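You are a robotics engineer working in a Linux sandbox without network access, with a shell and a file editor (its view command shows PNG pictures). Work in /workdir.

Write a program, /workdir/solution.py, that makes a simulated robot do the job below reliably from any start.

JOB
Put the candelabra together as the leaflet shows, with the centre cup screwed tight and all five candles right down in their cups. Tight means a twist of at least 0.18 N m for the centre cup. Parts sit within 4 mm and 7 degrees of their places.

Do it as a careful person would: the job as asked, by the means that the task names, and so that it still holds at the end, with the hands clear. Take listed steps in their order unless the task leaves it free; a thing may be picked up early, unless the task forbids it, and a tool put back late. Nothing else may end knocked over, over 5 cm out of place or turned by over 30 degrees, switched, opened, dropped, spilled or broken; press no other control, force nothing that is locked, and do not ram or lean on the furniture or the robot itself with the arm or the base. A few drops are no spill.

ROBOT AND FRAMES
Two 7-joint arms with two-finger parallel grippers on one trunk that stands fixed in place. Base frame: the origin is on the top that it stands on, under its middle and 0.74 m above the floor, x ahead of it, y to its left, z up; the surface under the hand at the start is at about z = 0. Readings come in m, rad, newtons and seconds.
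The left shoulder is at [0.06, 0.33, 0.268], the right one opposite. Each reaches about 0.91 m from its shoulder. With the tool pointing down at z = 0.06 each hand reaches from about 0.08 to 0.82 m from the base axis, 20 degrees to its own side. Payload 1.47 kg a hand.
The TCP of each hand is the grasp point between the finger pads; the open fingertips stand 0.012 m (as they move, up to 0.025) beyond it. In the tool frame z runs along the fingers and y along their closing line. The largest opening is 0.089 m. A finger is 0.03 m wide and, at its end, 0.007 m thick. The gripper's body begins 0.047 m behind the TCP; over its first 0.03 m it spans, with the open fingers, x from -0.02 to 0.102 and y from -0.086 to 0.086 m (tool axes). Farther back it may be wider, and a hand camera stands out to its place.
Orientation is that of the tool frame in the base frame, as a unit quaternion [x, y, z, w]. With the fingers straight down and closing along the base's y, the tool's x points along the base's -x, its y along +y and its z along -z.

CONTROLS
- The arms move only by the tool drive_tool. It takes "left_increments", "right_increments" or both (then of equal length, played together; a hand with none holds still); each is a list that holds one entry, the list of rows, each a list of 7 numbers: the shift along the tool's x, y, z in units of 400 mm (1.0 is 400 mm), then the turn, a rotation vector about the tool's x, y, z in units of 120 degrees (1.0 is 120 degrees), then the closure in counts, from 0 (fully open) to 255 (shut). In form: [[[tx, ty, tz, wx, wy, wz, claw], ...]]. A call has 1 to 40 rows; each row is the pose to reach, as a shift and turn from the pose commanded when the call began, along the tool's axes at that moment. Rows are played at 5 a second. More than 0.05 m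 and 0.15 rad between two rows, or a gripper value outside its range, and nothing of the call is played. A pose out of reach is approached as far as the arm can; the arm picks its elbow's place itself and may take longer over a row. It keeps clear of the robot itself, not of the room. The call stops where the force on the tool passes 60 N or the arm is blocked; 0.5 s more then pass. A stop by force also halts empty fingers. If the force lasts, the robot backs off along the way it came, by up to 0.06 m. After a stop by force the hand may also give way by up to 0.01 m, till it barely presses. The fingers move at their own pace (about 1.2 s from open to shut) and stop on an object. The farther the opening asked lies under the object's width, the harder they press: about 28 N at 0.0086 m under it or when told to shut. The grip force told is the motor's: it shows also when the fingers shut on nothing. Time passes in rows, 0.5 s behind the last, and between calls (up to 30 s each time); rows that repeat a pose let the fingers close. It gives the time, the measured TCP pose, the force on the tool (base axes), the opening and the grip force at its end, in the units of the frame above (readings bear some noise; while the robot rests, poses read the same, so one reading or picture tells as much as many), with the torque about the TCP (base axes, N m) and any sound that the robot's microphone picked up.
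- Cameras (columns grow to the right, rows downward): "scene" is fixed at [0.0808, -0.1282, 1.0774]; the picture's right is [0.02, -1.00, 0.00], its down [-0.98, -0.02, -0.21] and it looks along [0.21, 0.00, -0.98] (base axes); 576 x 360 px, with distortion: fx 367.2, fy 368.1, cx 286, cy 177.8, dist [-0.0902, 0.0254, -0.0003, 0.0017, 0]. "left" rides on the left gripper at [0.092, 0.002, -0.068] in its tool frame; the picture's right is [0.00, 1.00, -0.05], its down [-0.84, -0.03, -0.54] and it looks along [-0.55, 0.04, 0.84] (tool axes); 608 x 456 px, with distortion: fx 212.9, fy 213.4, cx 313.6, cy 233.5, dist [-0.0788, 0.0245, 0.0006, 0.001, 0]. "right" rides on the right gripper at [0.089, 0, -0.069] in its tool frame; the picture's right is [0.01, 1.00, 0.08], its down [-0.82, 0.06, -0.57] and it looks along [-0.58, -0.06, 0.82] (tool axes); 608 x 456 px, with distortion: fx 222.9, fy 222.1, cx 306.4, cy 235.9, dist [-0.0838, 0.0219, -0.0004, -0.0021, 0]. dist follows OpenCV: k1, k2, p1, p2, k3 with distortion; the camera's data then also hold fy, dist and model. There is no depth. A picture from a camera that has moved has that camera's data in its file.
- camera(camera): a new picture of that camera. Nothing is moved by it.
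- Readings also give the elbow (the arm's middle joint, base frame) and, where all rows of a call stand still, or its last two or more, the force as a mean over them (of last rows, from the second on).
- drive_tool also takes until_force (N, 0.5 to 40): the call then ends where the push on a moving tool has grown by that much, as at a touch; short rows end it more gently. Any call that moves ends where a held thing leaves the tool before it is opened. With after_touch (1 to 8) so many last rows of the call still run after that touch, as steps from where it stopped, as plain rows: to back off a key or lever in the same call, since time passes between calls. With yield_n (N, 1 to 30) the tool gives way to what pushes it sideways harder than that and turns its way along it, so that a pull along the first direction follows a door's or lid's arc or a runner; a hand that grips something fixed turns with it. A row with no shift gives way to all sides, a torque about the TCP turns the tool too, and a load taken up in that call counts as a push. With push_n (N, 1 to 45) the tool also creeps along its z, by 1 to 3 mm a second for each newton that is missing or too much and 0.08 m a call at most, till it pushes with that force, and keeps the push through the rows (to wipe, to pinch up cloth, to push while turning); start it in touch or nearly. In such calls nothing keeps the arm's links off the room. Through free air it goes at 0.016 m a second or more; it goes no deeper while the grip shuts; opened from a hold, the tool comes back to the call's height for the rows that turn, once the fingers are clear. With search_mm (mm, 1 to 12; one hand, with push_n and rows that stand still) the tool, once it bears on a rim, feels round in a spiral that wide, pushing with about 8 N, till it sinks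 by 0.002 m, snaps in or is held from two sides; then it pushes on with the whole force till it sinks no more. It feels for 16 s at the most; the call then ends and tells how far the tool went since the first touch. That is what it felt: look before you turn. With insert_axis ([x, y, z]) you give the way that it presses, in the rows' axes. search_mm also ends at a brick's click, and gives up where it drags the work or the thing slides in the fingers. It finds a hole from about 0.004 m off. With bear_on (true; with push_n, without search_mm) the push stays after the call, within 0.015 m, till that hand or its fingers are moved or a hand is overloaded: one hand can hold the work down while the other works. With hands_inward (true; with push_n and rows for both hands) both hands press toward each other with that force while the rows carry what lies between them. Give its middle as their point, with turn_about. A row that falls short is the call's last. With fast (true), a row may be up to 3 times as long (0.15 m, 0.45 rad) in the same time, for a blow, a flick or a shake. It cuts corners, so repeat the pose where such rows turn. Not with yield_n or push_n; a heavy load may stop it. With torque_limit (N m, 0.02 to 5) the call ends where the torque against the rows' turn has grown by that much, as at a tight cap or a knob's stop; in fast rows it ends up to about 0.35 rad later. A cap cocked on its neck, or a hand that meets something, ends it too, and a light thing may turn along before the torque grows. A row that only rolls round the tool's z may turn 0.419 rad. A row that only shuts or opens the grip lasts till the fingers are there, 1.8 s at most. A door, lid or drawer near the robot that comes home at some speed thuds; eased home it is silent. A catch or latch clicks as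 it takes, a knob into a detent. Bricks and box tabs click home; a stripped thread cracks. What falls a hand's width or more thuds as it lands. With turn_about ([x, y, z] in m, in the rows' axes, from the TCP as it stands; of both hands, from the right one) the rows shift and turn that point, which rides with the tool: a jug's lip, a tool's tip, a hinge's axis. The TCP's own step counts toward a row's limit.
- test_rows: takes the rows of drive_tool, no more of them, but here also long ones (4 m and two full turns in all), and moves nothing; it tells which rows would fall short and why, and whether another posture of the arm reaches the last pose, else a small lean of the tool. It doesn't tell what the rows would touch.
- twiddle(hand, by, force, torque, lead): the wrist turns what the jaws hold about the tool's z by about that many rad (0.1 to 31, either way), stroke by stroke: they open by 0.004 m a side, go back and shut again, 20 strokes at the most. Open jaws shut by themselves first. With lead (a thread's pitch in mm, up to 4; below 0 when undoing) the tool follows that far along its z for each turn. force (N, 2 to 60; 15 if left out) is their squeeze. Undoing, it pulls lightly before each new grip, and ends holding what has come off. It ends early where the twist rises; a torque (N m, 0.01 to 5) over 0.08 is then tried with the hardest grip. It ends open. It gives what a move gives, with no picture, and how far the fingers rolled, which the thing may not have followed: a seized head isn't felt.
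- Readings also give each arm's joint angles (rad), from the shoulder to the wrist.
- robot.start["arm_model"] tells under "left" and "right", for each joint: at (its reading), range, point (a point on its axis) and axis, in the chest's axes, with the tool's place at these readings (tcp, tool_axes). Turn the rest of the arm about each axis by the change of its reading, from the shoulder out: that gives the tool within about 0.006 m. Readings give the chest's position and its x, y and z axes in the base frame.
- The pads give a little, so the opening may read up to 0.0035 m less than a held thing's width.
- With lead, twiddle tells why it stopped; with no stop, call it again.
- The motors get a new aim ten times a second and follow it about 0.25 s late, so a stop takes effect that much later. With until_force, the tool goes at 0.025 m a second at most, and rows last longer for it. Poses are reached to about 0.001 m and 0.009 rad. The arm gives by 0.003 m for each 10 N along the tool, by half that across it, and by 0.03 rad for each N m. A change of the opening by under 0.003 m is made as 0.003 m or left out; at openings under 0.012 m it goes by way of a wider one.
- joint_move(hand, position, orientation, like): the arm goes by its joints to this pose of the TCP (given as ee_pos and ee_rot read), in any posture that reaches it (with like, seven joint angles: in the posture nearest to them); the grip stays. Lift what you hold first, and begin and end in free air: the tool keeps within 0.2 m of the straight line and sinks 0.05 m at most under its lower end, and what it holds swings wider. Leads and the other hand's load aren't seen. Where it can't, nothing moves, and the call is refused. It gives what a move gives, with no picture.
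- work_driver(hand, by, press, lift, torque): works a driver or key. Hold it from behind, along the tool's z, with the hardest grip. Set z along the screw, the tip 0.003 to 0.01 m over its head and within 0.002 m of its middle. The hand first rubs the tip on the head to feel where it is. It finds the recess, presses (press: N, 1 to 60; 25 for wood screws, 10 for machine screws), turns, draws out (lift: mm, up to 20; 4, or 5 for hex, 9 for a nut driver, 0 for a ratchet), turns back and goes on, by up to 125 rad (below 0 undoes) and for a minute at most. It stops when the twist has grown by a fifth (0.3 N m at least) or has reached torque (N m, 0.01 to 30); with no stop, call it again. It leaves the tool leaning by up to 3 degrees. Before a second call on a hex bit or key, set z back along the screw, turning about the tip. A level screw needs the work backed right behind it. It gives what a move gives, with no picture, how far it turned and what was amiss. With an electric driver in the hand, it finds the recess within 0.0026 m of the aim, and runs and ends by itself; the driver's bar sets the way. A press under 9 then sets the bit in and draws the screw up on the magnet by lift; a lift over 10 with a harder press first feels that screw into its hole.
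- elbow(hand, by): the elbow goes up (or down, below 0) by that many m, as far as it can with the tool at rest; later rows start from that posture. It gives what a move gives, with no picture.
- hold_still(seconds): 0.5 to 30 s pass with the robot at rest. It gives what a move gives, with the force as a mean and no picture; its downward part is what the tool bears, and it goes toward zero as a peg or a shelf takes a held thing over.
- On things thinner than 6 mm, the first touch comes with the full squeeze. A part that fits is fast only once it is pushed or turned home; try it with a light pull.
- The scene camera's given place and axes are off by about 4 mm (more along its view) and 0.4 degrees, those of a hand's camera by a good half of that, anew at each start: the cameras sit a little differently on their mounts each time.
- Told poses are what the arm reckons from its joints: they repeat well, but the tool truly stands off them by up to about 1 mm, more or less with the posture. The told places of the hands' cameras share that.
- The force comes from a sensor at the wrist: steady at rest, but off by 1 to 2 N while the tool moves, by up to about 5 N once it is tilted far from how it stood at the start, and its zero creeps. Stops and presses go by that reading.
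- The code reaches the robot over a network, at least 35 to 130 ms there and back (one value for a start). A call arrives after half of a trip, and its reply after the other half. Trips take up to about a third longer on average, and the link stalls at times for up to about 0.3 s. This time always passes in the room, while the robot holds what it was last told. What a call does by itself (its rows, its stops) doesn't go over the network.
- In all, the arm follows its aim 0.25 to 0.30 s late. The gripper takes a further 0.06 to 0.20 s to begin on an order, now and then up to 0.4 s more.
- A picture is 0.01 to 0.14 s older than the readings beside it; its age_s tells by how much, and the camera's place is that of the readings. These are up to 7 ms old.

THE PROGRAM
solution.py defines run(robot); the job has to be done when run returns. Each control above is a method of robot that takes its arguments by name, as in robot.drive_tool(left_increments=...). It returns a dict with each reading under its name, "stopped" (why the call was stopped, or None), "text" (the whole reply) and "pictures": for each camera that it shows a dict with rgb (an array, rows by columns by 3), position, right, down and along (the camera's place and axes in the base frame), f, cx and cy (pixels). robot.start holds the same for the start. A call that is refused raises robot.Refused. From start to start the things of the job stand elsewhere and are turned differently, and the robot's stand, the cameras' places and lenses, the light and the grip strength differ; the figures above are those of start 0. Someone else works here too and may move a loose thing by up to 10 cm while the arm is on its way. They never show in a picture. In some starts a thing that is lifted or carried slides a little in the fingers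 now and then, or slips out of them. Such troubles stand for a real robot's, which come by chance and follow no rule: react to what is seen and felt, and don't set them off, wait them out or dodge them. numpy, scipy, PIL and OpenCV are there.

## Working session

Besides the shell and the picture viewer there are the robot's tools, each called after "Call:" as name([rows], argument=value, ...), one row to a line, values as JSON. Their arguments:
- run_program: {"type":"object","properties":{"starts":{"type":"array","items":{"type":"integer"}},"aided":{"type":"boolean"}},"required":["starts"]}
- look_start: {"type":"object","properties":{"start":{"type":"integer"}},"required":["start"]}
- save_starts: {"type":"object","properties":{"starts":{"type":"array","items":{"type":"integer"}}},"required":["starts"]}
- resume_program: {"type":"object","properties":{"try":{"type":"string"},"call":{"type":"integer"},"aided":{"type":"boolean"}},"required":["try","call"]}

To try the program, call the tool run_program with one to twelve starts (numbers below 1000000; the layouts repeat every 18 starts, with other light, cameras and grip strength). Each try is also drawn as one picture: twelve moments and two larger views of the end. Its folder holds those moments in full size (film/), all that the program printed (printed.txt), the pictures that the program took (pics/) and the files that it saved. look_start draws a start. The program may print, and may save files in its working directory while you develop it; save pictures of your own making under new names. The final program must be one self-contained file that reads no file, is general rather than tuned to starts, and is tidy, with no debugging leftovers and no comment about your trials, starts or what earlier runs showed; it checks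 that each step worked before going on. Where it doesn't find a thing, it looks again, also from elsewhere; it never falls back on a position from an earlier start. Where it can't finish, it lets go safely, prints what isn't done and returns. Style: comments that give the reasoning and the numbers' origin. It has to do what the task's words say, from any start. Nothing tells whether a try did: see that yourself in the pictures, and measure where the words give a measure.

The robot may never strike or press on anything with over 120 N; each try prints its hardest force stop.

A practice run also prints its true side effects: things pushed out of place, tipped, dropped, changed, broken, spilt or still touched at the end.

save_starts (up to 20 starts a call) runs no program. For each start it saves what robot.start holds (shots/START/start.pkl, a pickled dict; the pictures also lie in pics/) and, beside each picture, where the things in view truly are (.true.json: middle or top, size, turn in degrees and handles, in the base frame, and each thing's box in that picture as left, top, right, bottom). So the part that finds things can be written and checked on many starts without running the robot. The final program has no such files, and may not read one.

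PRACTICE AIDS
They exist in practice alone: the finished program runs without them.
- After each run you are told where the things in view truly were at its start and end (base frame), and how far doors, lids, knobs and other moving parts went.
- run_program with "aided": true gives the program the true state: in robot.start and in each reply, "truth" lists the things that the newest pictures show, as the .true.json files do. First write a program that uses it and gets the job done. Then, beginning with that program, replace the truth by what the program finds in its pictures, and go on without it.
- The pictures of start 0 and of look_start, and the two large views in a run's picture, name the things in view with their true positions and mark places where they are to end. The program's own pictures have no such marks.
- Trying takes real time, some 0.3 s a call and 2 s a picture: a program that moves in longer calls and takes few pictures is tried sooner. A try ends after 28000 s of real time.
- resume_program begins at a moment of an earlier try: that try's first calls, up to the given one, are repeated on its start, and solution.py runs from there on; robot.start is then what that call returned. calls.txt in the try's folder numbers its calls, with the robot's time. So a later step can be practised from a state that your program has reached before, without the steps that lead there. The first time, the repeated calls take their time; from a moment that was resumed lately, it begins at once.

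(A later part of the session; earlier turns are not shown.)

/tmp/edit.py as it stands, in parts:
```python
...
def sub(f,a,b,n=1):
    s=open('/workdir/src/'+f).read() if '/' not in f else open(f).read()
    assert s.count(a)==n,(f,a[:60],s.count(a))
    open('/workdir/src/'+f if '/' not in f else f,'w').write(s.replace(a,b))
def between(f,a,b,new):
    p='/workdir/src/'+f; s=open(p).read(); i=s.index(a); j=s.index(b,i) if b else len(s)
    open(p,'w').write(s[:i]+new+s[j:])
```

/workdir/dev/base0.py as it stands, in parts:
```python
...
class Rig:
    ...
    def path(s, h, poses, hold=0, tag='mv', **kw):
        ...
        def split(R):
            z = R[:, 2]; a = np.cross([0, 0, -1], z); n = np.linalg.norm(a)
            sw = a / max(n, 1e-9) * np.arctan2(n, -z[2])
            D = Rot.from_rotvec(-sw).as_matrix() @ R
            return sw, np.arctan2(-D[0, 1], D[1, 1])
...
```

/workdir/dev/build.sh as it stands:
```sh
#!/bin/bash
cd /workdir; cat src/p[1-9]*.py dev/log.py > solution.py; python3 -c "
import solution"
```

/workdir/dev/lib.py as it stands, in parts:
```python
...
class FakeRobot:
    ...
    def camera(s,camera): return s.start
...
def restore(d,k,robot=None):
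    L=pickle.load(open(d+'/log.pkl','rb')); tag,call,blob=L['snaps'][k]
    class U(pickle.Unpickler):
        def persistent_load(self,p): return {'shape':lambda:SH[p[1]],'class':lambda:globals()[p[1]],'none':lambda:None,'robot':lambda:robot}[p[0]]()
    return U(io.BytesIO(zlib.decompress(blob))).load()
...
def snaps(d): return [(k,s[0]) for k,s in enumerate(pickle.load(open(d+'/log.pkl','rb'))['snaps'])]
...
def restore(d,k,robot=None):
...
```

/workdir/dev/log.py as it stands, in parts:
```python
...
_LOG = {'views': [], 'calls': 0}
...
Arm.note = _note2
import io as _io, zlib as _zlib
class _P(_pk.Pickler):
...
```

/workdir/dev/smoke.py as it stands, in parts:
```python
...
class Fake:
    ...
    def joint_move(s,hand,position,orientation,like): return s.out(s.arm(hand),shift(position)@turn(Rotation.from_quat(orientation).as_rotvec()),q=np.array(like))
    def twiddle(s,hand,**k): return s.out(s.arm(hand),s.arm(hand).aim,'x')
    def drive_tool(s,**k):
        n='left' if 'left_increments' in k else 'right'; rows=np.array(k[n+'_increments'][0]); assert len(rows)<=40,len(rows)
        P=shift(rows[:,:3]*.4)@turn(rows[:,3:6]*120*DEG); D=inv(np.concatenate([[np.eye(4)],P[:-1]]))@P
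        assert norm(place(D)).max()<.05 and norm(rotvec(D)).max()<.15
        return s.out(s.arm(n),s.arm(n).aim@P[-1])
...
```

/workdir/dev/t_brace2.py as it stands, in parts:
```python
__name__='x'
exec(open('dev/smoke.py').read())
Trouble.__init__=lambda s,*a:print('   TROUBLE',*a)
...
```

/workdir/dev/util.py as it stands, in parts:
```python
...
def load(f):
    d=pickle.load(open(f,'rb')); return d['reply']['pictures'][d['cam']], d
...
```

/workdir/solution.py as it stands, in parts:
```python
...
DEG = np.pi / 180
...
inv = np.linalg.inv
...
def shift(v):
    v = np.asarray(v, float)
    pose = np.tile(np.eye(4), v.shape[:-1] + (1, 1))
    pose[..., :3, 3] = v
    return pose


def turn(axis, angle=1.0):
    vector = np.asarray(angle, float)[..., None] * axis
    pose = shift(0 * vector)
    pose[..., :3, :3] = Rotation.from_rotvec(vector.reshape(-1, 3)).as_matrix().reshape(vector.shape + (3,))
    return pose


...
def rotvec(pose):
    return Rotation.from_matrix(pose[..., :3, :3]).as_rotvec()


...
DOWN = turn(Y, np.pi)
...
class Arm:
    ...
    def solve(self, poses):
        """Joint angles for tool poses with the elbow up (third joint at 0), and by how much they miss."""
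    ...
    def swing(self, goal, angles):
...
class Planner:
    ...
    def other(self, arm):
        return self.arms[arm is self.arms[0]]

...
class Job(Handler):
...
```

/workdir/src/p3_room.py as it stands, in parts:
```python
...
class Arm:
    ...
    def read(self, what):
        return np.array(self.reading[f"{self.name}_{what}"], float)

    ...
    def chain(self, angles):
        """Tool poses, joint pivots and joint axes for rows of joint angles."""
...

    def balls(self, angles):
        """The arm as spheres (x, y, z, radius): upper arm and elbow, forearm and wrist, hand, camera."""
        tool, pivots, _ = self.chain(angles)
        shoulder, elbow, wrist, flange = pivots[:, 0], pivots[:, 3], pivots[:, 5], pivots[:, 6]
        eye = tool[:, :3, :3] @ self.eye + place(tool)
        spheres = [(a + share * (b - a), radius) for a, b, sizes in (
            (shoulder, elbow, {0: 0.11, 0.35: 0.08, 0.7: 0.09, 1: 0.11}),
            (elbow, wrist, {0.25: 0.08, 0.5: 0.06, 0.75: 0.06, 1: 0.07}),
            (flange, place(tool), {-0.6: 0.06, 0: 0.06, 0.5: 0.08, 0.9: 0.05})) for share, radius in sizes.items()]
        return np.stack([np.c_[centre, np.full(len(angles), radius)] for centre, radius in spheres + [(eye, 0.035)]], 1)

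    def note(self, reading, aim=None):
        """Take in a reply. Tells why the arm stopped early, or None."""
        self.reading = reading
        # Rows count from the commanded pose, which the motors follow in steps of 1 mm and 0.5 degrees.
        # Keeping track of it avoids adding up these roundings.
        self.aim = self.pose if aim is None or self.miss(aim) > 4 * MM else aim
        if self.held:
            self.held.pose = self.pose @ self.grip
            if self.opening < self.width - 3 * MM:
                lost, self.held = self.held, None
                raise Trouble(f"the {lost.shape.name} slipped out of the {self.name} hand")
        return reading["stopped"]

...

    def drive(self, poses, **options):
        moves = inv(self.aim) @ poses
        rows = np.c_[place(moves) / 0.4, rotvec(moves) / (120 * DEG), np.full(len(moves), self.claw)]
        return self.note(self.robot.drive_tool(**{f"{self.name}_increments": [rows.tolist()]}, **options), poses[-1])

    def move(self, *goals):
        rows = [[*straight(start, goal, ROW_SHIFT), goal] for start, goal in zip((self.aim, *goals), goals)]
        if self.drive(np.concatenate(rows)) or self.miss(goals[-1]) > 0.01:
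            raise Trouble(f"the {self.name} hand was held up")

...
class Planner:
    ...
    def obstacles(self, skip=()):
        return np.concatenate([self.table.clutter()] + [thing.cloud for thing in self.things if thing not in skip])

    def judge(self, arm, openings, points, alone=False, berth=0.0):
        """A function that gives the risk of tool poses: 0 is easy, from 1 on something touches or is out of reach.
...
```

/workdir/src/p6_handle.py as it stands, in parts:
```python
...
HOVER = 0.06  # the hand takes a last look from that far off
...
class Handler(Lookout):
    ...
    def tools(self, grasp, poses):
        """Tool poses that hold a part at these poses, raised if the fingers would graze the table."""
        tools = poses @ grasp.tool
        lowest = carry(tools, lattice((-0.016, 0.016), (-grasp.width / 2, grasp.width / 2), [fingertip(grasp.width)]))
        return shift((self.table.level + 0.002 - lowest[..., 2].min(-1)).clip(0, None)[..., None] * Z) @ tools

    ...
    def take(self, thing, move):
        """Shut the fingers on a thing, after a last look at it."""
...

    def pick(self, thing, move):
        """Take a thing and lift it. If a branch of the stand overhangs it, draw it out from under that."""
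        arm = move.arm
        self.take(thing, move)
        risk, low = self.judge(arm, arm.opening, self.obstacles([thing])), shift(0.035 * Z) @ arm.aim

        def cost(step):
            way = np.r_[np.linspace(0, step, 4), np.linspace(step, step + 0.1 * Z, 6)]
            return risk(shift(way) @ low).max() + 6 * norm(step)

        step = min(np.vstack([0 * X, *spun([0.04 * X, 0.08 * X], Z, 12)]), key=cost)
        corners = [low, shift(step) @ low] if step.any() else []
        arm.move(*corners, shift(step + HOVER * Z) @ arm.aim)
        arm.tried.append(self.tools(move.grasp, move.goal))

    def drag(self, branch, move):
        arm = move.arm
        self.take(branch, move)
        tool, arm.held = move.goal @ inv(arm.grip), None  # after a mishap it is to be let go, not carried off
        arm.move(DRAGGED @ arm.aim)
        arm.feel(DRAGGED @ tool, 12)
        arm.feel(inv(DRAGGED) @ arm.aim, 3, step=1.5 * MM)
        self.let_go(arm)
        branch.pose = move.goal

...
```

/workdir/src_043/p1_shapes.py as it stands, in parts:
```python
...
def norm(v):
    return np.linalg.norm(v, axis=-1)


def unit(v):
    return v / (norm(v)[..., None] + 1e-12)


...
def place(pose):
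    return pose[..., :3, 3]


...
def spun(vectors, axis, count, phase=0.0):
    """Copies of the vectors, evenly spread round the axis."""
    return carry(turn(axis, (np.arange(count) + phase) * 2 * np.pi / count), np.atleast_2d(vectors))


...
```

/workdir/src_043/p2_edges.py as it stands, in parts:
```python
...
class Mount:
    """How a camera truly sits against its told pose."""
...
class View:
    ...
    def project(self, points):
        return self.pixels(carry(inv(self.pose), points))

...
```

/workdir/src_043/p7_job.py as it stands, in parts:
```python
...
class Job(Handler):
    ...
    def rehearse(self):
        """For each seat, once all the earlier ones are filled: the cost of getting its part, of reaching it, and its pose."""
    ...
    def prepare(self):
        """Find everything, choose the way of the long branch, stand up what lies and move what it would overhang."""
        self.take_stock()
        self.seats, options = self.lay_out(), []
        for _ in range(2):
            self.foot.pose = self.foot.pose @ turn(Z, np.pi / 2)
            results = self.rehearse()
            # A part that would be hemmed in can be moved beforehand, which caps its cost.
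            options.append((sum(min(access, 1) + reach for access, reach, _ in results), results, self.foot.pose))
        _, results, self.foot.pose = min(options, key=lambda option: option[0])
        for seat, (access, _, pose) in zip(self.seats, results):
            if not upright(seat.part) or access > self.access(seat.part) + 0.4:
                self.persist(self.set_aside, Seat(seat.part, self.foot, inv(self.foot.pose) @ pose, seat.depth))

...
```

```bash
cd /workdir && grep -c -E 'refused a move|held up' runs/0{27,28,33,43,44}_*/printed.txt | grep -v ':0' | sed 's/runs.//; s/.printed.txt//' | tr '\n' ' '; cat > /tmp/a.py <<'E'
exec(open('dev/lib.py').read())
def clear(arm,q):
    b=arm.balls(q[None])[0]; return ((norm(b[2:9,:2])-b[2:9,3]-0.05)*1000).round().astype(int)
for d in sorted(glob.glob('runs/0[234][3478]_*')):
    if d<'runs/027' or not os.path.exists(d+'/log.pkl'): continue
    txt=open(d+'/printed.txt').read()
    if 'refused a' not in txt and 'held up' not in txt: continue
    last=None
    for k,s in snaps(d):
        if 'refused' in s or 'held up' in s:
            job,loc=restore(d,k); arm=loc['self']; q=arm.read('joint angles')
            if last is not None and abs(q-last).max()<0.02: continue
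            last=q
            g=loc.get('angles')
            print(d[5:],k,s[4:20],place(arm.pose),q[:6],clear(arm,q)[:5],'->',clear(arm,g)[:5] if g is not None else '')
E
python3 /tmp/a.py
```

```text
027_start14:1 027_start18:4 027_start21:5 027_start3:3 027_start32:1 027_start36:1 027_start7:20 028_start100:8 028_start110:1 028_start111:2 028_start117:1 033_start100:12 033_start18:1 033_start204:1 033_start205:3 033_start207:1 033_start212:1 043_start302:12 043_start304:6 043_start308:2 043_start309:1 043_start311:29 044_start403:2 044_start406:19 027_start14 23 left arm refused [ 0.3  -0.32  0.24] [1.13 0.82 0.03 0.84 0.18 1.44] [ 77  34  72 132 193] -> [ 70  34  83 149 212]
027_start18 14 left arm refused [ 0.26 -0.21  0.29] [ 1.2   0.34  0.03  1.43 -0.01  1.37] [113  62  49  63  98] -> [108  56  46  63  99]
027_start18 20 right arm refuse [ 0.24 -0.48  0.34] [-0.72 -0.86  0.01  2.4   0.01  1.6 ] [107  62 133 212 280] -> [156 119 217 305 374]
027_start21 1 left arm refused [ 0.27 -0.39  0.17] [1.19 0.97 0.04 0.83 0.25 1.13] [ 60  17  60 127 193] -> [109  58  53  71 101]
027_start21 3 left arm refused [ 0.2  -0.27  0.35] [1.18 0.47 0.05 1.11 0.33 1.5 ] [ 98  46  46  75 119] -> [ 98  45  43  71 116]
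027_start21 4 left arm refused [ 0.18 -0.19  0.32] [ 1.32 -0.09 -0.01  1.97  0.1   0.92] [178 151 106  64  32] -> [ 98  45  43  71 116]
027_start21 19 left arm refused [ 0.24 -0.31  0.21] [1.22 0.84 0.01 0.85 0.19 1.5 ] [ 62  12  45 107 171] -> [ 50   4  48 116 182]
027_start21 25 left arm refused [ 0.24 -0.31  0.27] [1.22 0.76 0.01 0.84 0.2  1.52] [ 68  16  42  98 157] -> [ 56  10  52 116 177]
027_start3 21 left arm refused [ 0.23 -0.31  0.21] [ 1.24  0.84 -0.01  0.86  0.21  1.5 ] [ 61   9  42 104 168] -> [ 50   3  47 115 181]
027_start3 22 left arm refused [ 0.24 -0.31  0.21] [1.2  0.85 0.05 0.84 0.17 1.51] [ 63  14  48 110 173] -> [ 49   3  48 116 182]
027_start3 26 left arm refused [ 0.27 -0.01  0.17] [ 0.99 -0.01  0.05  2.2  -0.03  1.16] [170 139 121 112 111] -> [ 85  28  27  62 112]
027_start32 15 left arm refused [ 0.37 -0.2   0.23] [ 1.    0.51  0.06  1.36 -0.03  1.27] [114  73  93 136 184] -> [ 77  45  97 164 226]
027_start36 11 left arm refused [ 0.25 -0.21  0.29] [ 1.22  0.34  0.01  1.42 -0.    1.38] [112  61  47  62  97] -> [108  56  45  62  98]
027_start7 17 right arm refuse [0.25 0.44 0.08] [1.26 1.23 0.04 0.64 0.25 1.  ] [ 41  -3  48 122 193] -> [ 45  -2  45 115 182]
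027_start7 19 right arm refuse [0.25 0.44 0.14] [1.25 1.26 0.04 0.41 0.22 1.18] [ 41  -2  50 124 194] -> [ 45  -2  45 115 182]
027_start7 24 right arm refuse [0.25 0.44 0.08] [1.26 1.23 0.03 0.62 0.26 1.  ] [ 41  -3  48 123 193] -> [ 45  -1  45 115 182]
027_start7 26 right arm refuse [0.25 0.44 0.14] [1.26 1.26 0.02 0.41 0.24 1.19] [ 41  -3  49 124 194] -> [ 45  -1  45 115 183]
027_start7 31 right arm refuse [0.25 0.44 0.08] [ 1.28  1.25 -0.02  0.59  0.31  1.02] [ 39  -5  47 122 193] -> [ 45  -2  45 115 182]
027_start7 33 right arm refuse [0.25 0.44 0.14] [1.26 1.28 0.02 0.36 0.24 1.21] [ 40  -3  49 124 194] -> [ 45  -1  45 111 173]
027_start7 38 right arm refuse [0.25 0.43 0.08] [1.26 1.22 0.03 0.65 0.26 0.99] [ 41  -3  48 122 192] -> [ 45  -1  45 115 182]
027_start7 40 right arm refuse [0.25 0.43 0.14] [1.25 1.22 0.03 0.48 0.23 1.15] [ 42  -2  49 123 194] -> [ 45  -2  45 115 182]
028_start100 13 right arm refuse [0.27 0.21 0.2 ] [ 1.15  0.39  0.06  1.59 -0.03  1.15] [109  60  55  76 114] -> [ 81  24  28  67 120]
028_start100 21 right hand was h [0.13 0.17 0.13] [1.3  0.22 0.05 2.06 0.27 0.83] [124  75  46  27  26] -> 
028_start100 28 right hand was h [0.13 0.18 0.11] [1.3  0.24 0.08 2.12 0.27 0.71] [120  70  43  23  18] -> 
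028_start100 32 right arm refuse [0.09 0.14 0.23] [1.08 0.25 0.04 1.88 0.78 1.52] [131  88  79  89 112] -> [141  99  77  69  77]
028_start110 22 right arm refuse [0.11 0.01 0.17] [0.81 0.03 0.14 2.33 0.7  1.45] [167 137 130 132 136] -> [153 117 103  97  96]
028_start111 20 left arm refused [ 0.22 -0.17  0.19] [ 1.2   0.2   0.06  1.9  -0.01  1.04] [131  86  60  52  63] -> [104  49  27  33  66]
028_start111 29 right hand was h [0.35 0.01 0.1 ] [0.82 1.36 0.05 0.48 0.03 2.51] [126 122 192 268 335] -> 
028_start117 10 right arm refuse [0.43 0.21 0.23] [ 0.96  0.68  0.02  1.09 -0.02  1.37] [110  77 117 175 232] -> [144 103  65  35  27]
033_start100 14 right arm refuse [0.18 0.21 0.35] [1.17 0.07 0.1  1.7  0.28 1.15] [153 115  80  57  54] -> [152 114  78  54  52]
033_start100 18 right arm refuse [0.18 0.21 0.35] [1.1  0.07 0.16 1.71 0.27 1.15] [153 116  81  57  53] -> [152 114  78  54  52]
033_start100 22 right arm refuse [0.18 0.21 0.35] [1.16 0.07 0.1  1.7  0.27 1.15] [153 115  80  57  54] -> [152 114  78  54  52]
033_start100 26 right arm refuse [0.18 0.21 0.35] [1.13 0.07 0.14 1.7  0.27 1.15] [153 116  80  56  53] -> [152 114  78  55  52]
033_start100 30 right arm refuse [0.18 0.21 0.35] [1.16 0.07 0.1  1.7  0.27 1.15] [153 116  80  56  53] -> [152 114  78  55  52]
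033_start100 35 right arm refuse [0.19 0.22 0.32] [1.17 0.25 0.04 1.52 0.34 1.33] [126  80  61  66  91] -> [133  88  61  54  71]
033_start100 37 right arm refuse [0.17 0.11 0.17] [ 1.06 -0.07  0.17  2.33  0.38  0.8 ] [175 146 114  83  56] -> [102  47  31  42  75]
033_start100 39 right arm refuse [0.18 0.21 0.35] [1.12 0.06 0.14 1.71 0.27 1.14] [154 116  81  57  53] -> [152 114  78  54  51]
033_start100 43 right arm refuse [0.18 0.21 0.35] [1.16 0.07 0.1  1.7  0.27 1.15] [153 116  80  56  53] -> [152 114  78  54  52]
033_start100 45 right arm refuse [0.17 0.11 0.17] [ 1.02 -0.07  0.21  2.34  0.38  0.79] [175 147 114  84  56] -> [102  47  31  42  75]
033_start100 47 right arm refuse [0.18 0.21 0.35] [1.16 0.06 0.11 1.71 0.27 1.15] [153 116  81  57  54] -> [152 114  78  54  52]
033_start18 21 left arm refused [ 0.22 -0.24  0.23] [1.17 0.17 0.03 1.98 0.62 0.67] [138  95  74  68  78] -> [138  95  74  67  77]
033_start204 5 right arm refuse [0.2  0.2  0.08] [0.96 0.81 0.1  1.42 0.62 1.48] [102  72 111 164 214] -> [ 72  16  30  72 122]
033_start205 10 right arm refuse [0.36 0.28 0.17] [ 1.2   1.03 -0.06  0.65 -0.14  1.55] [ 59  18  66 136 203] -> [96 41 33 56 98]
033_start205 16 right arm refuse [0.23 0.28 0.29] [1.23 0.4  0.03 1.38 0.13 1.2 ] [102  49  38  58  98] -> [101  47  36  56  98]
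033_start205 22 right arm refuse [ 0.31 -0.07  0.38] [ 0.69 -0.24 -0.02  1.86  0.22  1.71] [203 187 182 189 201] -> [133  87  53  33  38]
033_start207 21 left arm refused [ 0.19 -0.11  0.3 ] [ 1.15 -0.01  0.05  1.83  0.17  1.38] [167 135 101  77  69] -> [145 105  73  57  62]
033_start212 25 left arm refused [ 0.29 -0.29  0.26] [1.18 0.53 0.02 1.29 0.07 1.13] [ 93  42  49  88 138] -> [94 37 26 48 92]
043_start302 3 left arm refused [ 0.23 -0.25  0.1 ] [1.15 0.57 0.04 1.66 0.42 0.91] [ 92  42  54  90 132] -> [ 89  38  50  87 130]
043_start302 6 left arm refused [ 0.22 -0.25  0.29] [ 1.28  0.47  0.02  1.23 -0.01  1.44] [90 32 22 47 94] -> [86 27 20 47 94]
043_start302 16 left hand was he [ 0.16 -0.29  0.04] [1.18 0.81 0.03 1.54 0.87 0.99] [ 70  23  51  99 146] -> 
043_start302 37 left arm refused [ 0.29 -0.31  0.2 ] [ 1.23  0.83  0.01  0.91 -0.01  1.4 ] [ 63  12  45 106 170] -> [ 72  12  17  61 118]
043_start302 50 left arm refused [ 0.29 -0.31  0.26] [1.18 0.58 0.04 1.22 0.05 1.15] [ 88  36  47  89 142] -> [87 29 21 50 99]
043_start304 19 left arm refused [ 0.36 -0.29  0.14] [ 1.11  0.9   0.01  0.96 -0.01  1.28] [ 78  40  85 150 214] -> [ 55  -2  24  81 142]
043_start304 20 left arm refused [ 0.25 -0.35  0.12] [1.26 0.7  0.02 1.49 0.15 0.62] [ 68  11  26  71 123] -> [ 55  -2  24  81 142]
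043_start304 28 left arm refused [ 0.34 -0.32  0.12] [ 1.15  1.02  0.01  0.78 -0.01  1.33] [ 66  28  77 147 213] -> [ 56  -2  24  81 141]
043_start304 42 right arm refuse [0.12 0.06 0.25] [ 1.3  -0.32  0.01  2.31  0.21  1.11] [221 213 165 114  57] -> [170 139  96  51  10]
043_start304 47 left arm refused [0.28 0.41 0.48] [-0.32 -0.66 -0.01  1.86 -0.01  1.94] [162 136 182 232 274] -> [146 135 157 178 187]
043_start308 4 right arm refuse [0.3  0.15 0.13] [ 1.04  0.34  0.08  1.91 -0.04  0.9 ] [124  80  80  97 123] -> [ 48  -8  25  89 154]
043_start308 35 right arm refuse [0.11 0.01 0.17] [0.81 0.03 0.15 2.33 0.7  1.45] [168 137 131 132 136] -> [154 117 103  97  96]
043_start309 30 left arm refused [ 0.2  -0.11  0.14] [ 1.15  0.04  0.12  2.28 -0.07  0.76] [158 122  93  67  47] -> [ 87  30  26  56 103]
043_start311 14 left arm refused [ 0.17 -0.09  0.17] [1.07 0.03 0.17 2.19 0.17 1.01] [160 125  95  70  55] -> [105  55  55  81 120]
043_start311 30 left arm refused [ 0.18 -0.09  0.17] [ 1.16 -0.03  0.14  2.25  0.01  0.92] [168 137 100  66  37] -> [119  69  41  31  45]
043_start311 34 left arm refused [ 0.17 -0.09  0.17] [1.11 0.02 0.13 2.19 0.18 1.01] [160 126  95  70  55] -> [105  55  55  81 120]
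043_start311 38 left arm refused [ 0.18 -0.09  0.17] [1.06 0.03 0.18 2.18 0.17 1.01] [159 125  94  70  56] -> [105  54  55  82 121]
043_start311 42 left arm refused [ 0.18 -0.09  0.17] [ 1.19 -0.03  0.11  2.25  0.01  0.92] [168 137 101  66  37] -> [119  69  41  31  45]
043_start311 50 left arm refused [ 0.18 -0.09  0.17] [ 1.17 -0.03  0.14  2.25  0.    0.92] [167 135  99  64  35] -> [119  69  41  31  45]
043_start311 57 left arm refused [ 0.17 -0.09  0.17] [1.06 0.03 0.17 2.19 0.17 1.01] [160 125  94  70  55] -> [105  55  55  81 120]
043_start311 61 left arm refused [ 0.18 -0.09  0.17] [ 1.19 -0.03  0.12  2.25  0.    0.92] [168 136 100  65  35] -> [119  69  41  31  45]
043_start311 65 left arm refused [ 0.17 -0.09  0.17] [1.07 0.02 0.17 2.19 0.18 1.01] [160 126  96  71  56] -> [105  55  55  81 120]
043_start311 77 left arm refused [ 0.18 -0.09  0.17] [ 1.19 -0.03  0.11  2.25  0.01  0.92] [168 136 100  65  36] -> [119  69  41  31  45]
043_start311 81 left arm refused [ 0.19 -0.18  0.11] [ 1.29  0.33  0.04  1.96 -0.02  0.84] [108  54  35  32  48] -> [119  69  41  31  45]
043_start311 84 left arm refused [ 0.15 -0.14  0.18] [-0.19  0.51  1.55  2.2  -0.24  0.84] [214 212 178 144 109] -> [154 120  94  78  74]
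044_start403 16 right arm refuse [0.36 0.28 0.17] [ 1.19  0.85 -0.02  0.97 -0.2   1.32] [ 68  21  59 122 186] -> [96 41 33 56 98]
044_start403 30 right arm refuse [ 0.36 -0.22  0.34] [ 0.34 -0.54  0.01  2.22  0.01  1.46] [214 207 208 220 235] -> [133  87  53  32  37]
044_start406 12 right arm refuse [0.14 0.11 0.14] [1.32 0.04 0.06 2.26 0.   0.85] [155 118  81  44  12] -> [175 147 101  55  14]
044_start406 18 right hand was h [0.13 0.17 0.14] [1.3  0.22 0.06 2.07 0.26 0.84] [124  76  47  27  26] -> 
044_start406 25 right hand was h [0.13 0.18 0.12] [1.29 0.23 0.1  2.14 0.24 0.7 ] [123  74  45  24  16] -> 
044_start406 32 right arm refuse [0.15 0.17 0.14] [ 1.33  0.23 -0.    2.03  0.27  0.9 ] [122  73  46  31  36] -> [122  72  44  28  32]
044_start406 35 right hand was h [0.13 0.18 0.12] [1.29 0.21 0.1  2.15 0.22 0.68] [126  77  48  24  13] -> 
044_start406 42 right arm refuse [0.17 0.18 0.15] [1.21 0.32 0.02 1.85 0.36 1.11] [115  65  53  61  86] -> [115  63  38  30  44]
```

```bash
cd /workdir && ls runs/044_start406/film; python3 -c "
import cv2,glob
f=sorted(glob.glob('runs/044_start406/film/*.png'))
a=[cv2.imread(x) for x in f]; print([x.shape for x in a][-3:])
F=cv2.imread('runs/044_start406/film.png'); print(F.shape)
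cv2.imwrite('/tmp/a.png',cv2.resize(F,None,fx=0.7,fy=0.7,interpolation=cv2.INTER_AREA))"
```

```text
00_0s.png
01_42s.png
02_83s.png
03_121s.png
04_239s.png
05_336s.png
06_510s.png
07_706s.png
08_983s.png
09_1224s.png
10_1434s.png
11_1655s.png
[(400, 640, 3), (400, 640, 3), (400, 640, 3)]
(1000, 1280, 3)
```

View /tmp/a.png

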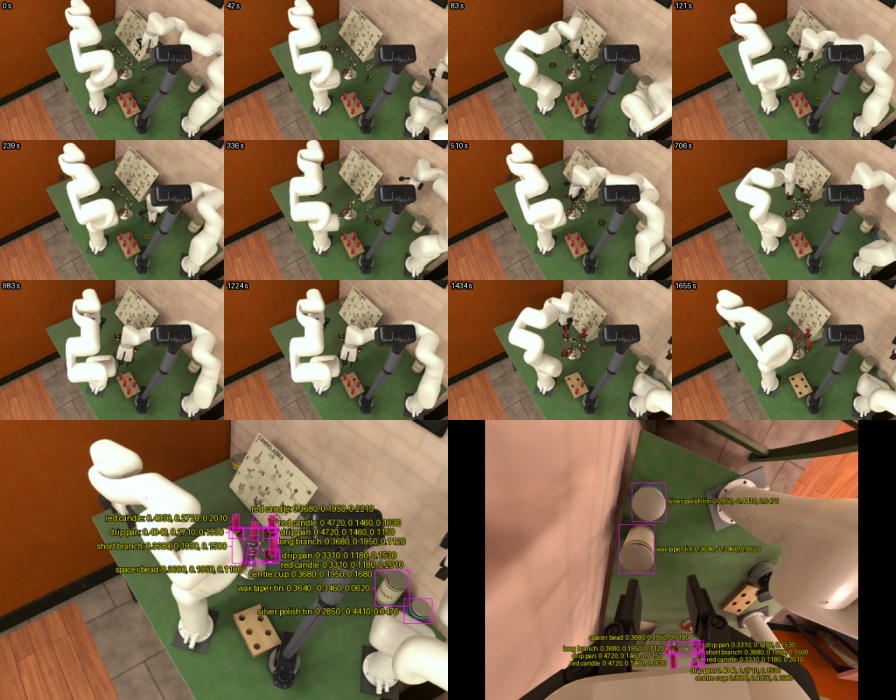

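```bash
cd /workdir && cat > /tmp/a.py <<'E'
exec(open('dev/lib.py').read())
runs={}
for d in sorted(glob.glob('runs/028_*')+glob.glob('runs/033_*')+glob.glob('runs/044_*')): runs[int(d.split('start')[1])%18]=d
src=open('src/p3_room.py').read()
import textwrap
body=textwrap.dedent(src[src.index('    def balls('):src.index('    def note(')])
def variant(new):
    ns=dict(globals()); exec(body.replace('{0.25: 0.08, 0.5: 0.06, 0.75: 0.06, 1: 0.07}',new),ns); return ns['balls']
A,B=variant('{0.25: 0.08, 0.5: 0.06, 0.75: 0.06, 1: 0.07}'),variant('{0.25: 0.09, 0.5: 0.08, 0.75: 0.08, 1: 0.07}')
for lay in range(int(sys.argv[1]),18,2):
    d=runs.get(lay)
    if not d: print(lay,'none'); continue
    k=[k for k,s in snaps(d) if s in('advance','set_aside')][0]
    job,_=restore(d,k); R=[]
    for Arm.balls in (A,B): R.append(np.array([r[:2] for r in job.rehearse()]))
    ch=np.argwhere(abs(R[1]-R[0])>0.05)
    print(lay,[(job.seats[i].part.shape.name,'ar'[j],float(R[0][i,j].round(2)),float(R[1][i,j].round(2))) for i,j in ch],'max',R[1].max(0))
E
python3 /tmp/a.py 0 > /tmp/o0 & python3 /tmp/a.py 1; wait; cat /tmp/o0
```

```text
Still running in the background as job /tmp/bash_jobs.1000/ce9918f4ea5d (pid 14574).
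```

```bash
cat /tmp/bash_jobs.1000/ce9918f4ea5d/stdout /tmp/bash_jobs.1000/ce9918f4ea5d/stderr | cut -c1-330
```

```text
1 [('drip pan', 'a', 0.8, 1.24), ('drip pan', 'a', 0.44, 0.52)] max [1.24 0.13]
3 [] max [10.68  1.13]
5 [('drip pan', 'a', 0.2, 0.26), ('candle', 'a', 0.06, 0.15), ('candle', 'a', 0.05, 0.12), ('candle', 'a', 0.16, 0.24)] max [1.   0.11]
7 [('drip pan', 'r', 0.16, 0.28), ('candle', 'a', 1.34, 1.79), ('candle', 'a', 1.45, 10.91), ('candle', 'a', 0.17, 0.31), ('candle', 'a', 0.43, 0.6), ('candle', 'a', 0.99, 2.4)] max [10.91  0.47]
9 [('centre cup', 'a', 1.26, 10.71), ('drip pan', 'a', 0.13, 0.49), ('candle', 'a', 0.14, 0.23), ('candle', 'a', 0.11, 0.18), ('candle', 'a', 0.24, 0.3)] max [10.71  0.11]
11 [('candle', 'a', 0.4, 0.56)] max [0.56 0.08]
13 [] max [10.77  0.48]
15 [('candle', 'a', 0.08, 0.16), ('candle', 'a', 0.21, 0.27)] max [0.27 0.08]
17 [] max [2.07 0.1 ]
0 [('candle', 'a', 0.53, 0.59)] max [11.62  0.54]
2 [] max [0.57 0.42]
4 [] max [0.51 0.08]
6 [('candle', 'a', 0.21, 0.27)] max [3.05 0.1 ]
8 [('candle', 'a', 0.15, 0.34)] max [2.51 0.08]
10 [('candle', 'a', 0.44, 0.62)] max [10.56  0.31]
12 [('drip pan', 'a', 0.24, 0.39)] max [0.39 0.14]
14 [('centre cup', 'a', 0.27, 0.36)] max [1.19 0.52]
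16 [('bead', 'a', 0.15, 0.21), ('candle', 'a', 0.23, 0.3)] max [0.72 0.1 ]
```

```bash
cd /workdir && cat src/p[1-7]*.py > solution.py && cat >> solution.py <<'E'


def run(robot):
    import time
    arm = Arm(robot, "right") if "arm_model" in robot.start else None
    s = robot.start
    print(list(s))
    r = robot.hold_still(seconds=0.5)
    pose = shift(r["right_ee_pos"]) @ turn(Rotation.from_quat(r["right_ee_rot"]).as_rotvec())
    tool = pose @ shift(0.06 * Z)
    for goals in ([tool], [tool, shift(0.06 * Z) @ tool], [tool, shift(0.06 * Z) @ tool, shift(0.12 * Z) @ tool], [tool, shift(0.03 * Z) @ tool, shift([0.04, 0, 0.06]) @ tool]):
        moves = inv(pose) @ np.array(goals)
        rows = np.c_[place(moves) / 0.4, rotvec(moves) / (120 * DEG), np.full(len(moves), 100)]
        r = robot.test_rows(right_increments=[rows.tolist()])
        print({k: v for k, v in r.items() if k not in ('pictures', 'truth')})
E
```

```text
(no output)
```

Call:
resume_program(try="044_start406", call=378)

```text
start 406: the program ran to its end; ended at 901 s after 6 calls; force stops 0; side effects: none; picture: runs/045_start406/film.png
truly, at the start (base frame, m): long branch middle [0.55, 0.266, 0.017], turned -124.0 degrees; spacer bead middle [0.195, 0.0, 0.007], turned -54.0 degrees; short branch middle [0.512, -0.011, 0.017], turned 129.0 degrees; drip pan middle [0.235, 0.275, 0.002], turned 73.0 degrees; drip pan middle [0.405, 0.382, 0.002], turned -155.0 degrees; drip pan middle [0.485, 0.548, 0.002], turned 114.0 degrees; drip pan middle [0.59, 0.483, 0.002], turned 71.0 degrees; red candle middle [0.129, 0.177, 0.05], turned 85.0 degrees; red candle middle [0.082, 0.139, 0.05], turned -134.0 degrees; red candle middle [0.035, 0.102, 0.05], turned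 128.0 degrees; red candle middle [0.143, 0.111, 0.05], turned -5.0 degrees; red candle middle [0.096, 0.073, 0.05], turned 87.0 degrees; centre cup middle [0.347, 0.038, 0.019], turned -131.0 degrees; candelabra foot middle [0.368, 0.195, 0.077], turned -113.0 degrees; candle holder block middle [0.1, 0.116, 0.008], turned -141.0 degrees; leaflet middle [0.732, 0.184, 0.129], turned -136.0 degrees
truly, at the end (base frame, m): long branch middle [0.368, 0.195, 0.112], turned -25.0 degrees; short branch middle [0.368, 0.195, 0.15], turned 65.0 degrees; drip pan middle [0.473, 0.147, 0.115], turned -159.0 degrees; drip pan middle [0.264, 0.243, 0.115], turned -89.0 degrees; drip pan middle [0.332, 0.117, 0.153], turned 132.0 degrees; drip pan middle [0.404, 0.271, 0.153], turned -66.0 degrees; red candle middle [0.129, 0.177, 0.05], turned 85.0 degrees; red candle middle [0.082, 0.139, 0.05], turned -134.0 degrees; red candle middle [0.035, 0.102, 0.05], turned 128.0 degrees; red candle middle [0.473, 0.147, 0.164], turned 9.0 degrees; red candle middle [0.096, 0.073, 0.05], turned 87.0 degrees; centre cup middle [0.368, 0.195, 0.168], turned -44.0 degrees; candle holder block middle [0.1, 0.116, 0.008], turned -141.0 degrees; candelabra foot middle [0.368, 0.195, 0.077], turned -113.0 degrees
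['stopped', 'text', 'time', 'left_ee_pos', 'left_ee_rot', 'left_ft_force', 'left_moment', 'left_opening', 'left_finger_force', 'left_joint angles', 'left_elbow', 'right_ee_pos', 'right_ee_rot', 'right_ft_force', 'right_moment', 'right_opening', 'right_finger_force', 'right_joint angles', 'right_elbow', 'chest position', 'chest axes', 'pictures', 'arm_model']
{'stopped': None, 'text': 'every row is in reach', 'every row is in reach': ''}
{'stopped': None, 'text': 'right hand would fall short: row 2 (row 2: the arm would meet the other arm; short by 0.007 m and 0.0 rad; no clear posture reaches the last pose from here; it does with the tool turned by [0.244, -0.105, -0.052] rad about the base axes)', 'right hand would fall short': 'row 2 (row 2: the arm would meet the other arm; short by 0.007 m and 0.0 rad; no clear posture reaches the last pose from here; it does with the tool turned by [0.244, -0.105, -0.052] rad about the base axes)'}
{'stopped': None, 'text': 'right hand would fall short: row 2, 3 (row 2: the arm would meet the other arm; short by 0.007 m and 0.0 rad; no clear posture reaches the last pose from here; it does with the tool turned by [0.244, -0.105, -0.052] rad about the base axes)', 'right hand would fall short': 'row 2, 3 (row 2: the arm would meet the other arm; short by 0.007 m and 0.0 rad; no clear posture reaches the last pose from here; it does with the tool turned by [0.244, -0.105, -0.052] rad about the base axes)'}
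{'stopped': None, 'text': 'every row is in reach', 'every row is in reach': ''}
```

```bash
cd /workdir && cat src/p[1-7]*.py > solution.py && cat >> solution.py <<'E'


def run(robot):
    import pickle
    job = Job(robot)
    out = []
    def go(arm, pose):
        q = arm.solve(pose[None])[0][0]
        try: arm.swing(pose, q); return True
        except Trouble as e: print(e)
    def shoot(viewer, seen):
        p = robot.camera(camera=viewer)["pictures"][viewer]
        out.append((viewer, p, seen.name, seen.read("joint angles")))
    for arm in job.arms:
        go(arm, shift(0.15 * Z) @ arm.pose)
    for arm in job.arms:
        s, viewer = np.sign(arm.shoulder[1]), job.other(arm)
        go(arm, shift([0.36, s * 0.33, 0.4]) @ turn(Z, np.pi) @ DOWN)
        shoot("scene", arm)
        for yaw, pos, tilt in ((s * 110, (0.3, -s * 0.12, 0.42), -30), (s * 150, (0.5, s * 0.05, 0.35), -35)):
            if go(viewer, shift(pos) @ turn(Z, yaw * DEG) @ turn(Y, tilt * DEG) @ DOWN):
                shoot(viewer.name, arm)
        go(viewer, shift([0.36, -s * 0.33, 0.4]) @ turn(Z, np.pi) @ DOWN)
        if go(arm, shift([0.5, s * 0.33, 0.32]) @ turn(Z, np.pi) @ turn(Y, -40 * DEG) @ DOWN):
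            shoot(arm.name, arm)
        go(arm, shift([0.36, s * 0.33, 0.4]) @ turn(Z, np.pi) @ DOWN)
    pickle.dump((out, {k: v for k, v in robot.start.items()}), open("arms.pkl", "wb"))
E
```

```text
(no output)
```

Call:
resume_program(try="044_start406", call=2)

```text
start 406: the program ran to its end; ended at 32 s after 23 calls; force stops 1, the hardest at 69 N; side effects: none; picture: runs/046_start406/film.png
truly, at the start (base frame, m): long branch middle [0.55, 0.266, 0.017], turned -124.0 degrees; spacer bead middle [0.195, 0.0, 0.007], turned -54.0 degrees; short branch middle [0.512, -0.011, 0.017], turned 129.0 degrees; drip pan middle [0.235, 0.275, 0.002], turned 73.0 degrees; drip pan middle [0.405, 0.382, 0.002], turned -155.0 degrees; drip pan middle [0.485, 0.548, 0.002], turned 114.0 degrees; drip pan middle [0.59, 0.483, 0.002], turned 71.0 degrees; red candle middle [0.129, 0.177, 0.05], turned 85.0 degrees; red candle middle [0.082, 0.139, 0.05], turned -134.0 degrees; red candle middle [0.035, 0.102, 0.05], turned 128.0 degrees; red candle middle [0.143, 0.111, 0.05], turned -5.0 degrees; red candle middle [0.096, 0.073, 0.05], turned 87.0 degrees; centre cup middle [0.347, 0.038, 0.019], turned -131.0 degrees; candelabra foot middle [0.368, 0.195, 0.077], turned -113.0 degrees; candle holder block middle [0.1, 0.116, 0.008], turned -141.0 degrees; leaflet middle [0.732, 0.184, 0.129], turned -136.0 degrees
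truly, at the end (base frame, m): long branch middle [0.55, 0.266, 0.017], turned -124.0 degrees; spacer bead middle [0.195, 0.0, 0.007], turned -54.0 degrees; short branch middle [0.512, -0.011, 0.017], turned 129.0 degrees; drip pan middle [0.235, 0.275, 0.002], turned 73.0 degrees; drip pan middle [0.405, 0.382, 0.002], turned -155.0 degrees; drip pan middle [0.485, 0.548, 0.002], turned 114.0 degrees; drip pan middle [0.59, 0.483, 0.002], turned 71.0 degrees; red candle middle [0.129, 0.177, 0.05], turned 85.0 degrees; red candle middle [0.082, 0.139, 0.05], turned -134.0 degrees; red candle middle [0.035, 0.102, 0.05], turned 128.0 degrees; red candle middle [0.143, 0.111, 0.05], turned -5.0 degrees; red candle middle [0.096, 0.073, 0.05], turned 87.0 degrees; centre cup middle [0.347, 0.038, 0.019], turned -131.0 degrees; wax taper tin middle [0.364, -0.346, 0.062], turned -132.0 degrees; silver polish tin middle [0.285, -0.441, 0.047], turned 172.0 degrees; candelabra foot middle [0.368, 0.195, 0.077], turned -113.0 degrees
the right arm did not get there: stopped (right hand): the force on the tool passed its limit at 69 N (the readings are from after the stop); the commanded pose is now the measured one
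```

```bash
cd /workdir && cat > /tmp/a.py <<'E'
exec(open('dev/lib.py').read())
out,start=pickle.load(open('runs/046_start406/arms.pkl','rb'))
job,_=restore('runs/044_start406',3)
ims=[]
for viewer,p,seen,q in out:
    arm=job.arms[seen=='right']; v=View(p,Mount()); im=(255*(v.rgb[:,:,::-1]/255.)**0.8).astype(np.uint8).copy()
    tool,piv,ax=arm.chain(q[None]); print(viewer,seen,q,ax[0,1])
    for b in arm.balls(q[None])[0][:9]:
        d=unit(b[:3]-v.eye); D=norm(b[:3]-v.eye)
        if D<b[3]*1.5 or (b[:3]-v.eye)@v.pose[:3,2]<0.05: continue
        ring=b[:3]-d*b[3]**2/D+spun(unit(np.cross(d,X+0.1*Y))*b[3]*np.sqrt(1-(b[3]/D)**2),d,40)[:,0]
        cv2.polylines(im,[v.project(ring).clip(-2000,2000).astype(np.int32)],True,(255,255,0),1,cv2.LINE_AA)
    ims.append(cv2.resize(im,(608,456)))
while len(ims)%3: ims.append(0*ims[0])
cv2.imwrite('/tmp/a.png',np.vstack([np.hstack(ims[i:i+3]) for i in range(0,len(ims),3)]))
E
python3 /tmp/a.py
```

```text
scene left [ 0.02 -0.56 -0.01  2.06 -0.    1.64  0.01] [0.02 1.   0.  ]
right left [ 0.02 -0.56 -0.01  2.06 -0.    1.64  0.01] [0.02 1.   0.  ]
right left [ 0.02 -0.56 -0.01  2.06 -0.    1.64  0.01] [0.02 1.   0.  ]
left left [ 0.01  0.54 -0.02  1.06  0.    2.24 -0.  ] [0.01 1.   0.  ]
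scene right [ 0.01 -0.56 -0.    2.06 -0.    1.64  0.  ] [-0.  1.  0.]
left right [ 0.01 -0.56 -0.    2.06 -0.    1.64  0.  ] [-0.  1.  0.]
left right [ 0.01 -0.56 -0.    2.06 -0.    1.64  0.  ] [-0.  1.  0.]
```

View /tmp/a.png

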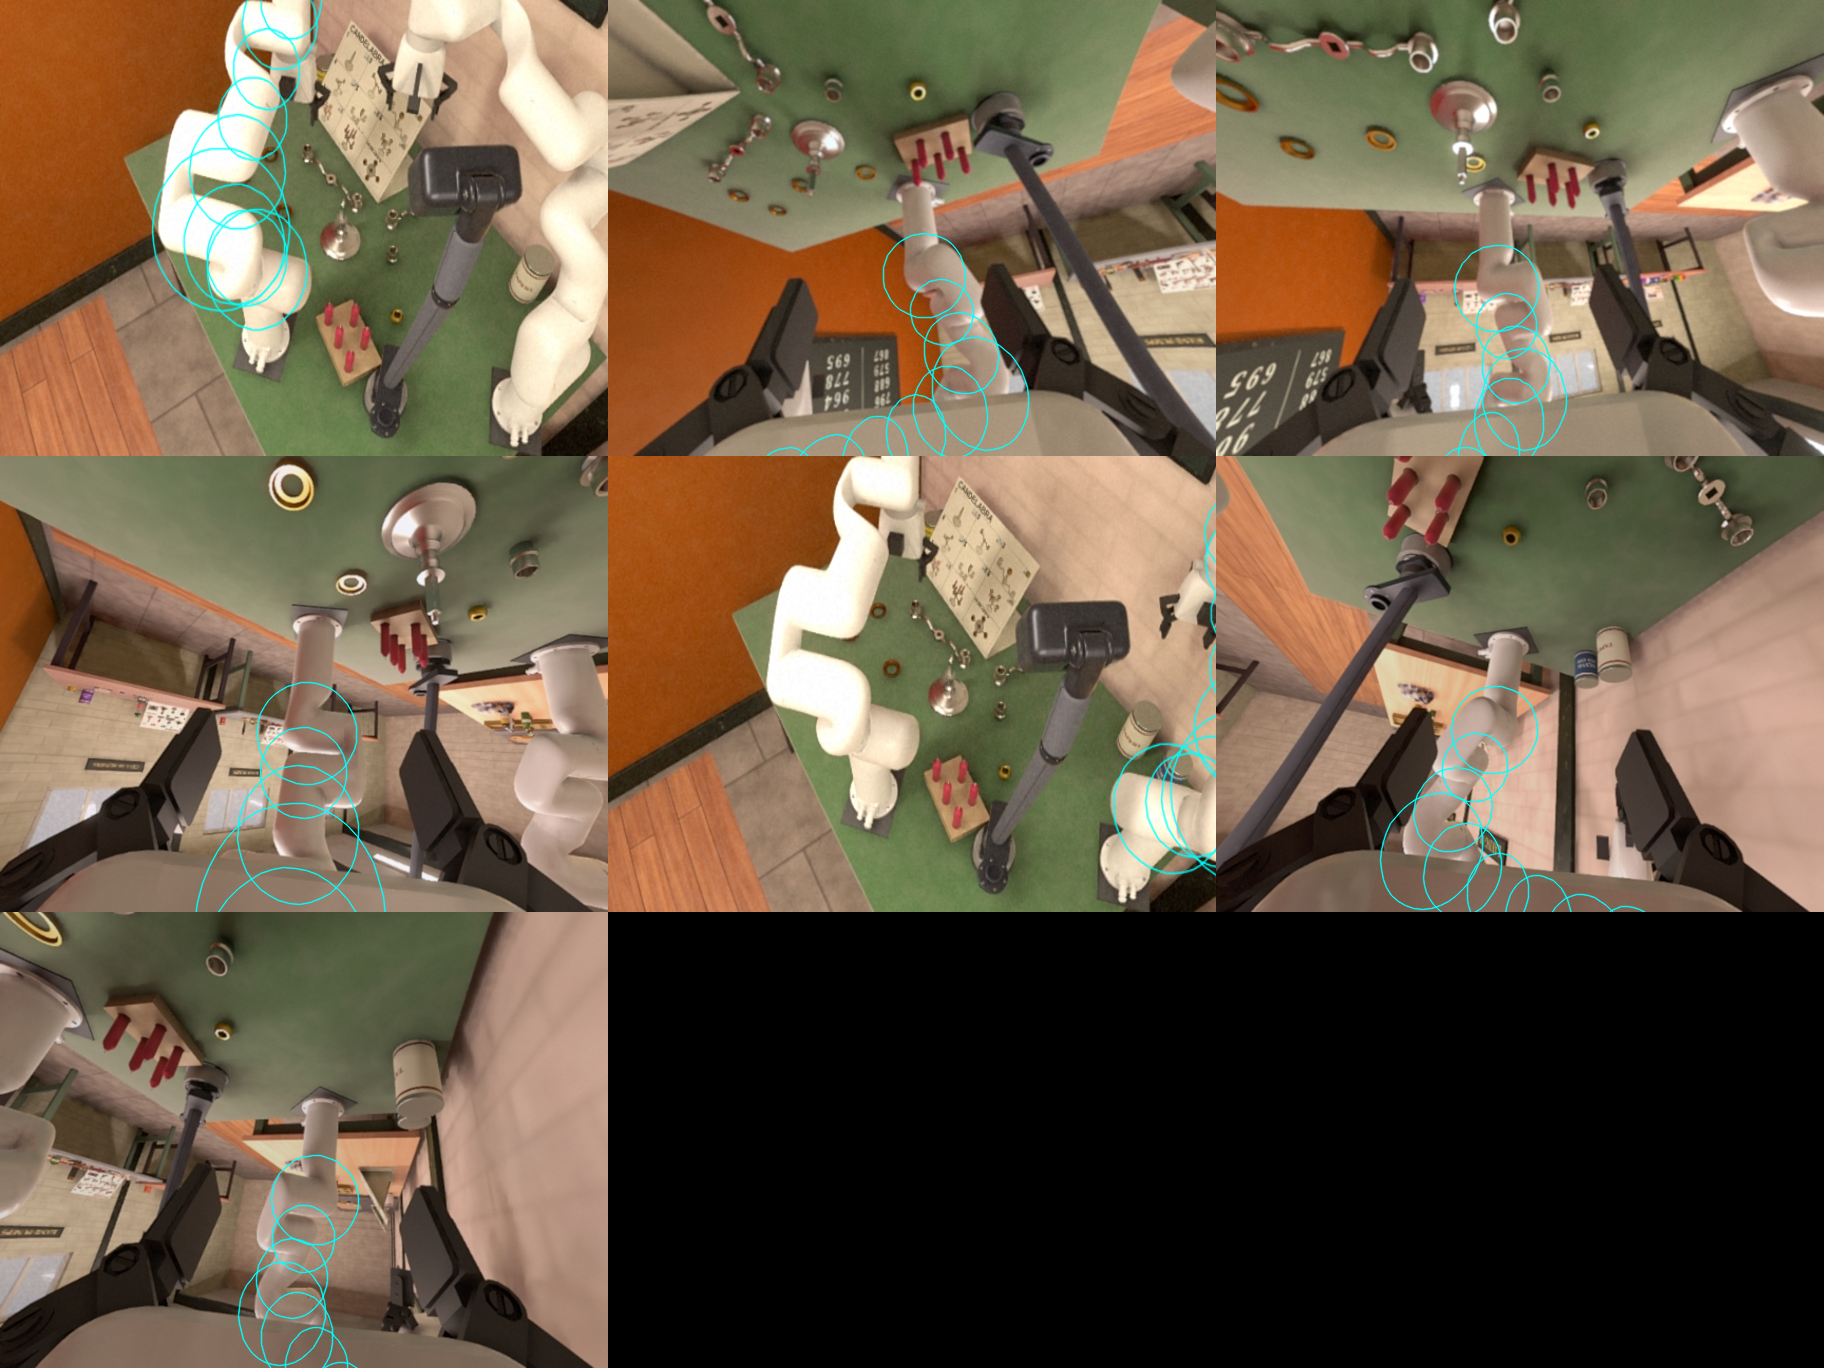

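```bash
cd /workdir; tail -7 runs/045_start406/calls.txt; grep -n 'def reaches\|def rows' src/*.py; cat > /tmp/e.py <<'E'
exec(open('dev/edit.py').read())
f='p3_room.py'
between(f,'''    def drive(self, poses, **options):''','''    def move(self''','''    def rows(self, poses):
        moves = inv(self.aim) @ poses
        rows = np.c_[place(moves) / 0.4, rotvec(moves) / (120 * DEG), np.full(len(moves), self.claw)]
        return {f"{self.name}_increments": [rows.tolist()]}

    def reaches(self, poses):
        """Ask the robot, which knows its own shape better than the spheres tell it."""
        return "fall short" not in self.robot.test_rows(**self.rows(poses))["text"]

    def drive(self, poses, **options):
        return self.note(self.robot.drive_tool(**self.rows(poses), **options), poses[-1])

''')
f='p6_handle.py'
between(f,'''    def pick(self, thing, move):''','''    def drag(self''','''    def pick(self, thing, move):
        """Take a thing and lift it. If a branch or the other arm's shoulder overhangs it, draw it out from under that."""
        arm = move.arm
        self.take(thing, move)
        risk, low = self.judge(arm, arm.opening, self.obstacles([thing])), shift(0.035 * Z) @ arm.aim
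        steps = np.vstack([0 * X, *spun([0.04 * X, 0.08 * X], Z, 12)])
        ways = [shift(np.r_[np.linspace(0, step, 4), np.linspace(step, step + 0.12 * Z, 7)]) @ low for step in steps]
        costs = np.array([risk(way).max() for way in ways]) + 6 * norm(steps)
        fair = (index for index in np.argsort(costs) if costs[index] < 1 and arm.reaches(ways[index]))
        step = steps[next(fair, costs.argmin())]
        corners = [low, shift(step) @ low] if step.any() else []
        arm.move(*corners, shift(step + HOVER * Z) @ arm.aim)
        arm.tried.append(self.tools(move.grasp, move.goal))

''')
sub('dev/log.py','''import io as _io, zlib as _zlib''','''_reaches = Arm.reaches
def _reaches2(self, poses):
    r = _reaches(self, poses); _LOG['calls'] += 1
    if not r or norm(place(poses[3]) - place(poses[0])) > 0: print(f'    [{_LOG["calls"]}] REACHES', r, place(poses[3]) - place(poses[0]))
    return r
Arm.reaches = _reaches2
import io as _io, zlib as _zlib''')
sub('dev/smoke.py','''    def twiddle(''','''    def test_rows(s,**k): return {'text':'every row is in reach'}
    def twiddle(''')
E
python3 /tmp/e.py && python3 dev/resume.py runs/044_start406 11
```

```text
378 899.1 s joint_move
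379 899.2 s camera
380 900.2 s hold_still
381 900.3 s test_rows
382 900.4 s test_rows
383 900.4 s test_rows
384 900.5 s test_rows
resume at call 310 advance
```

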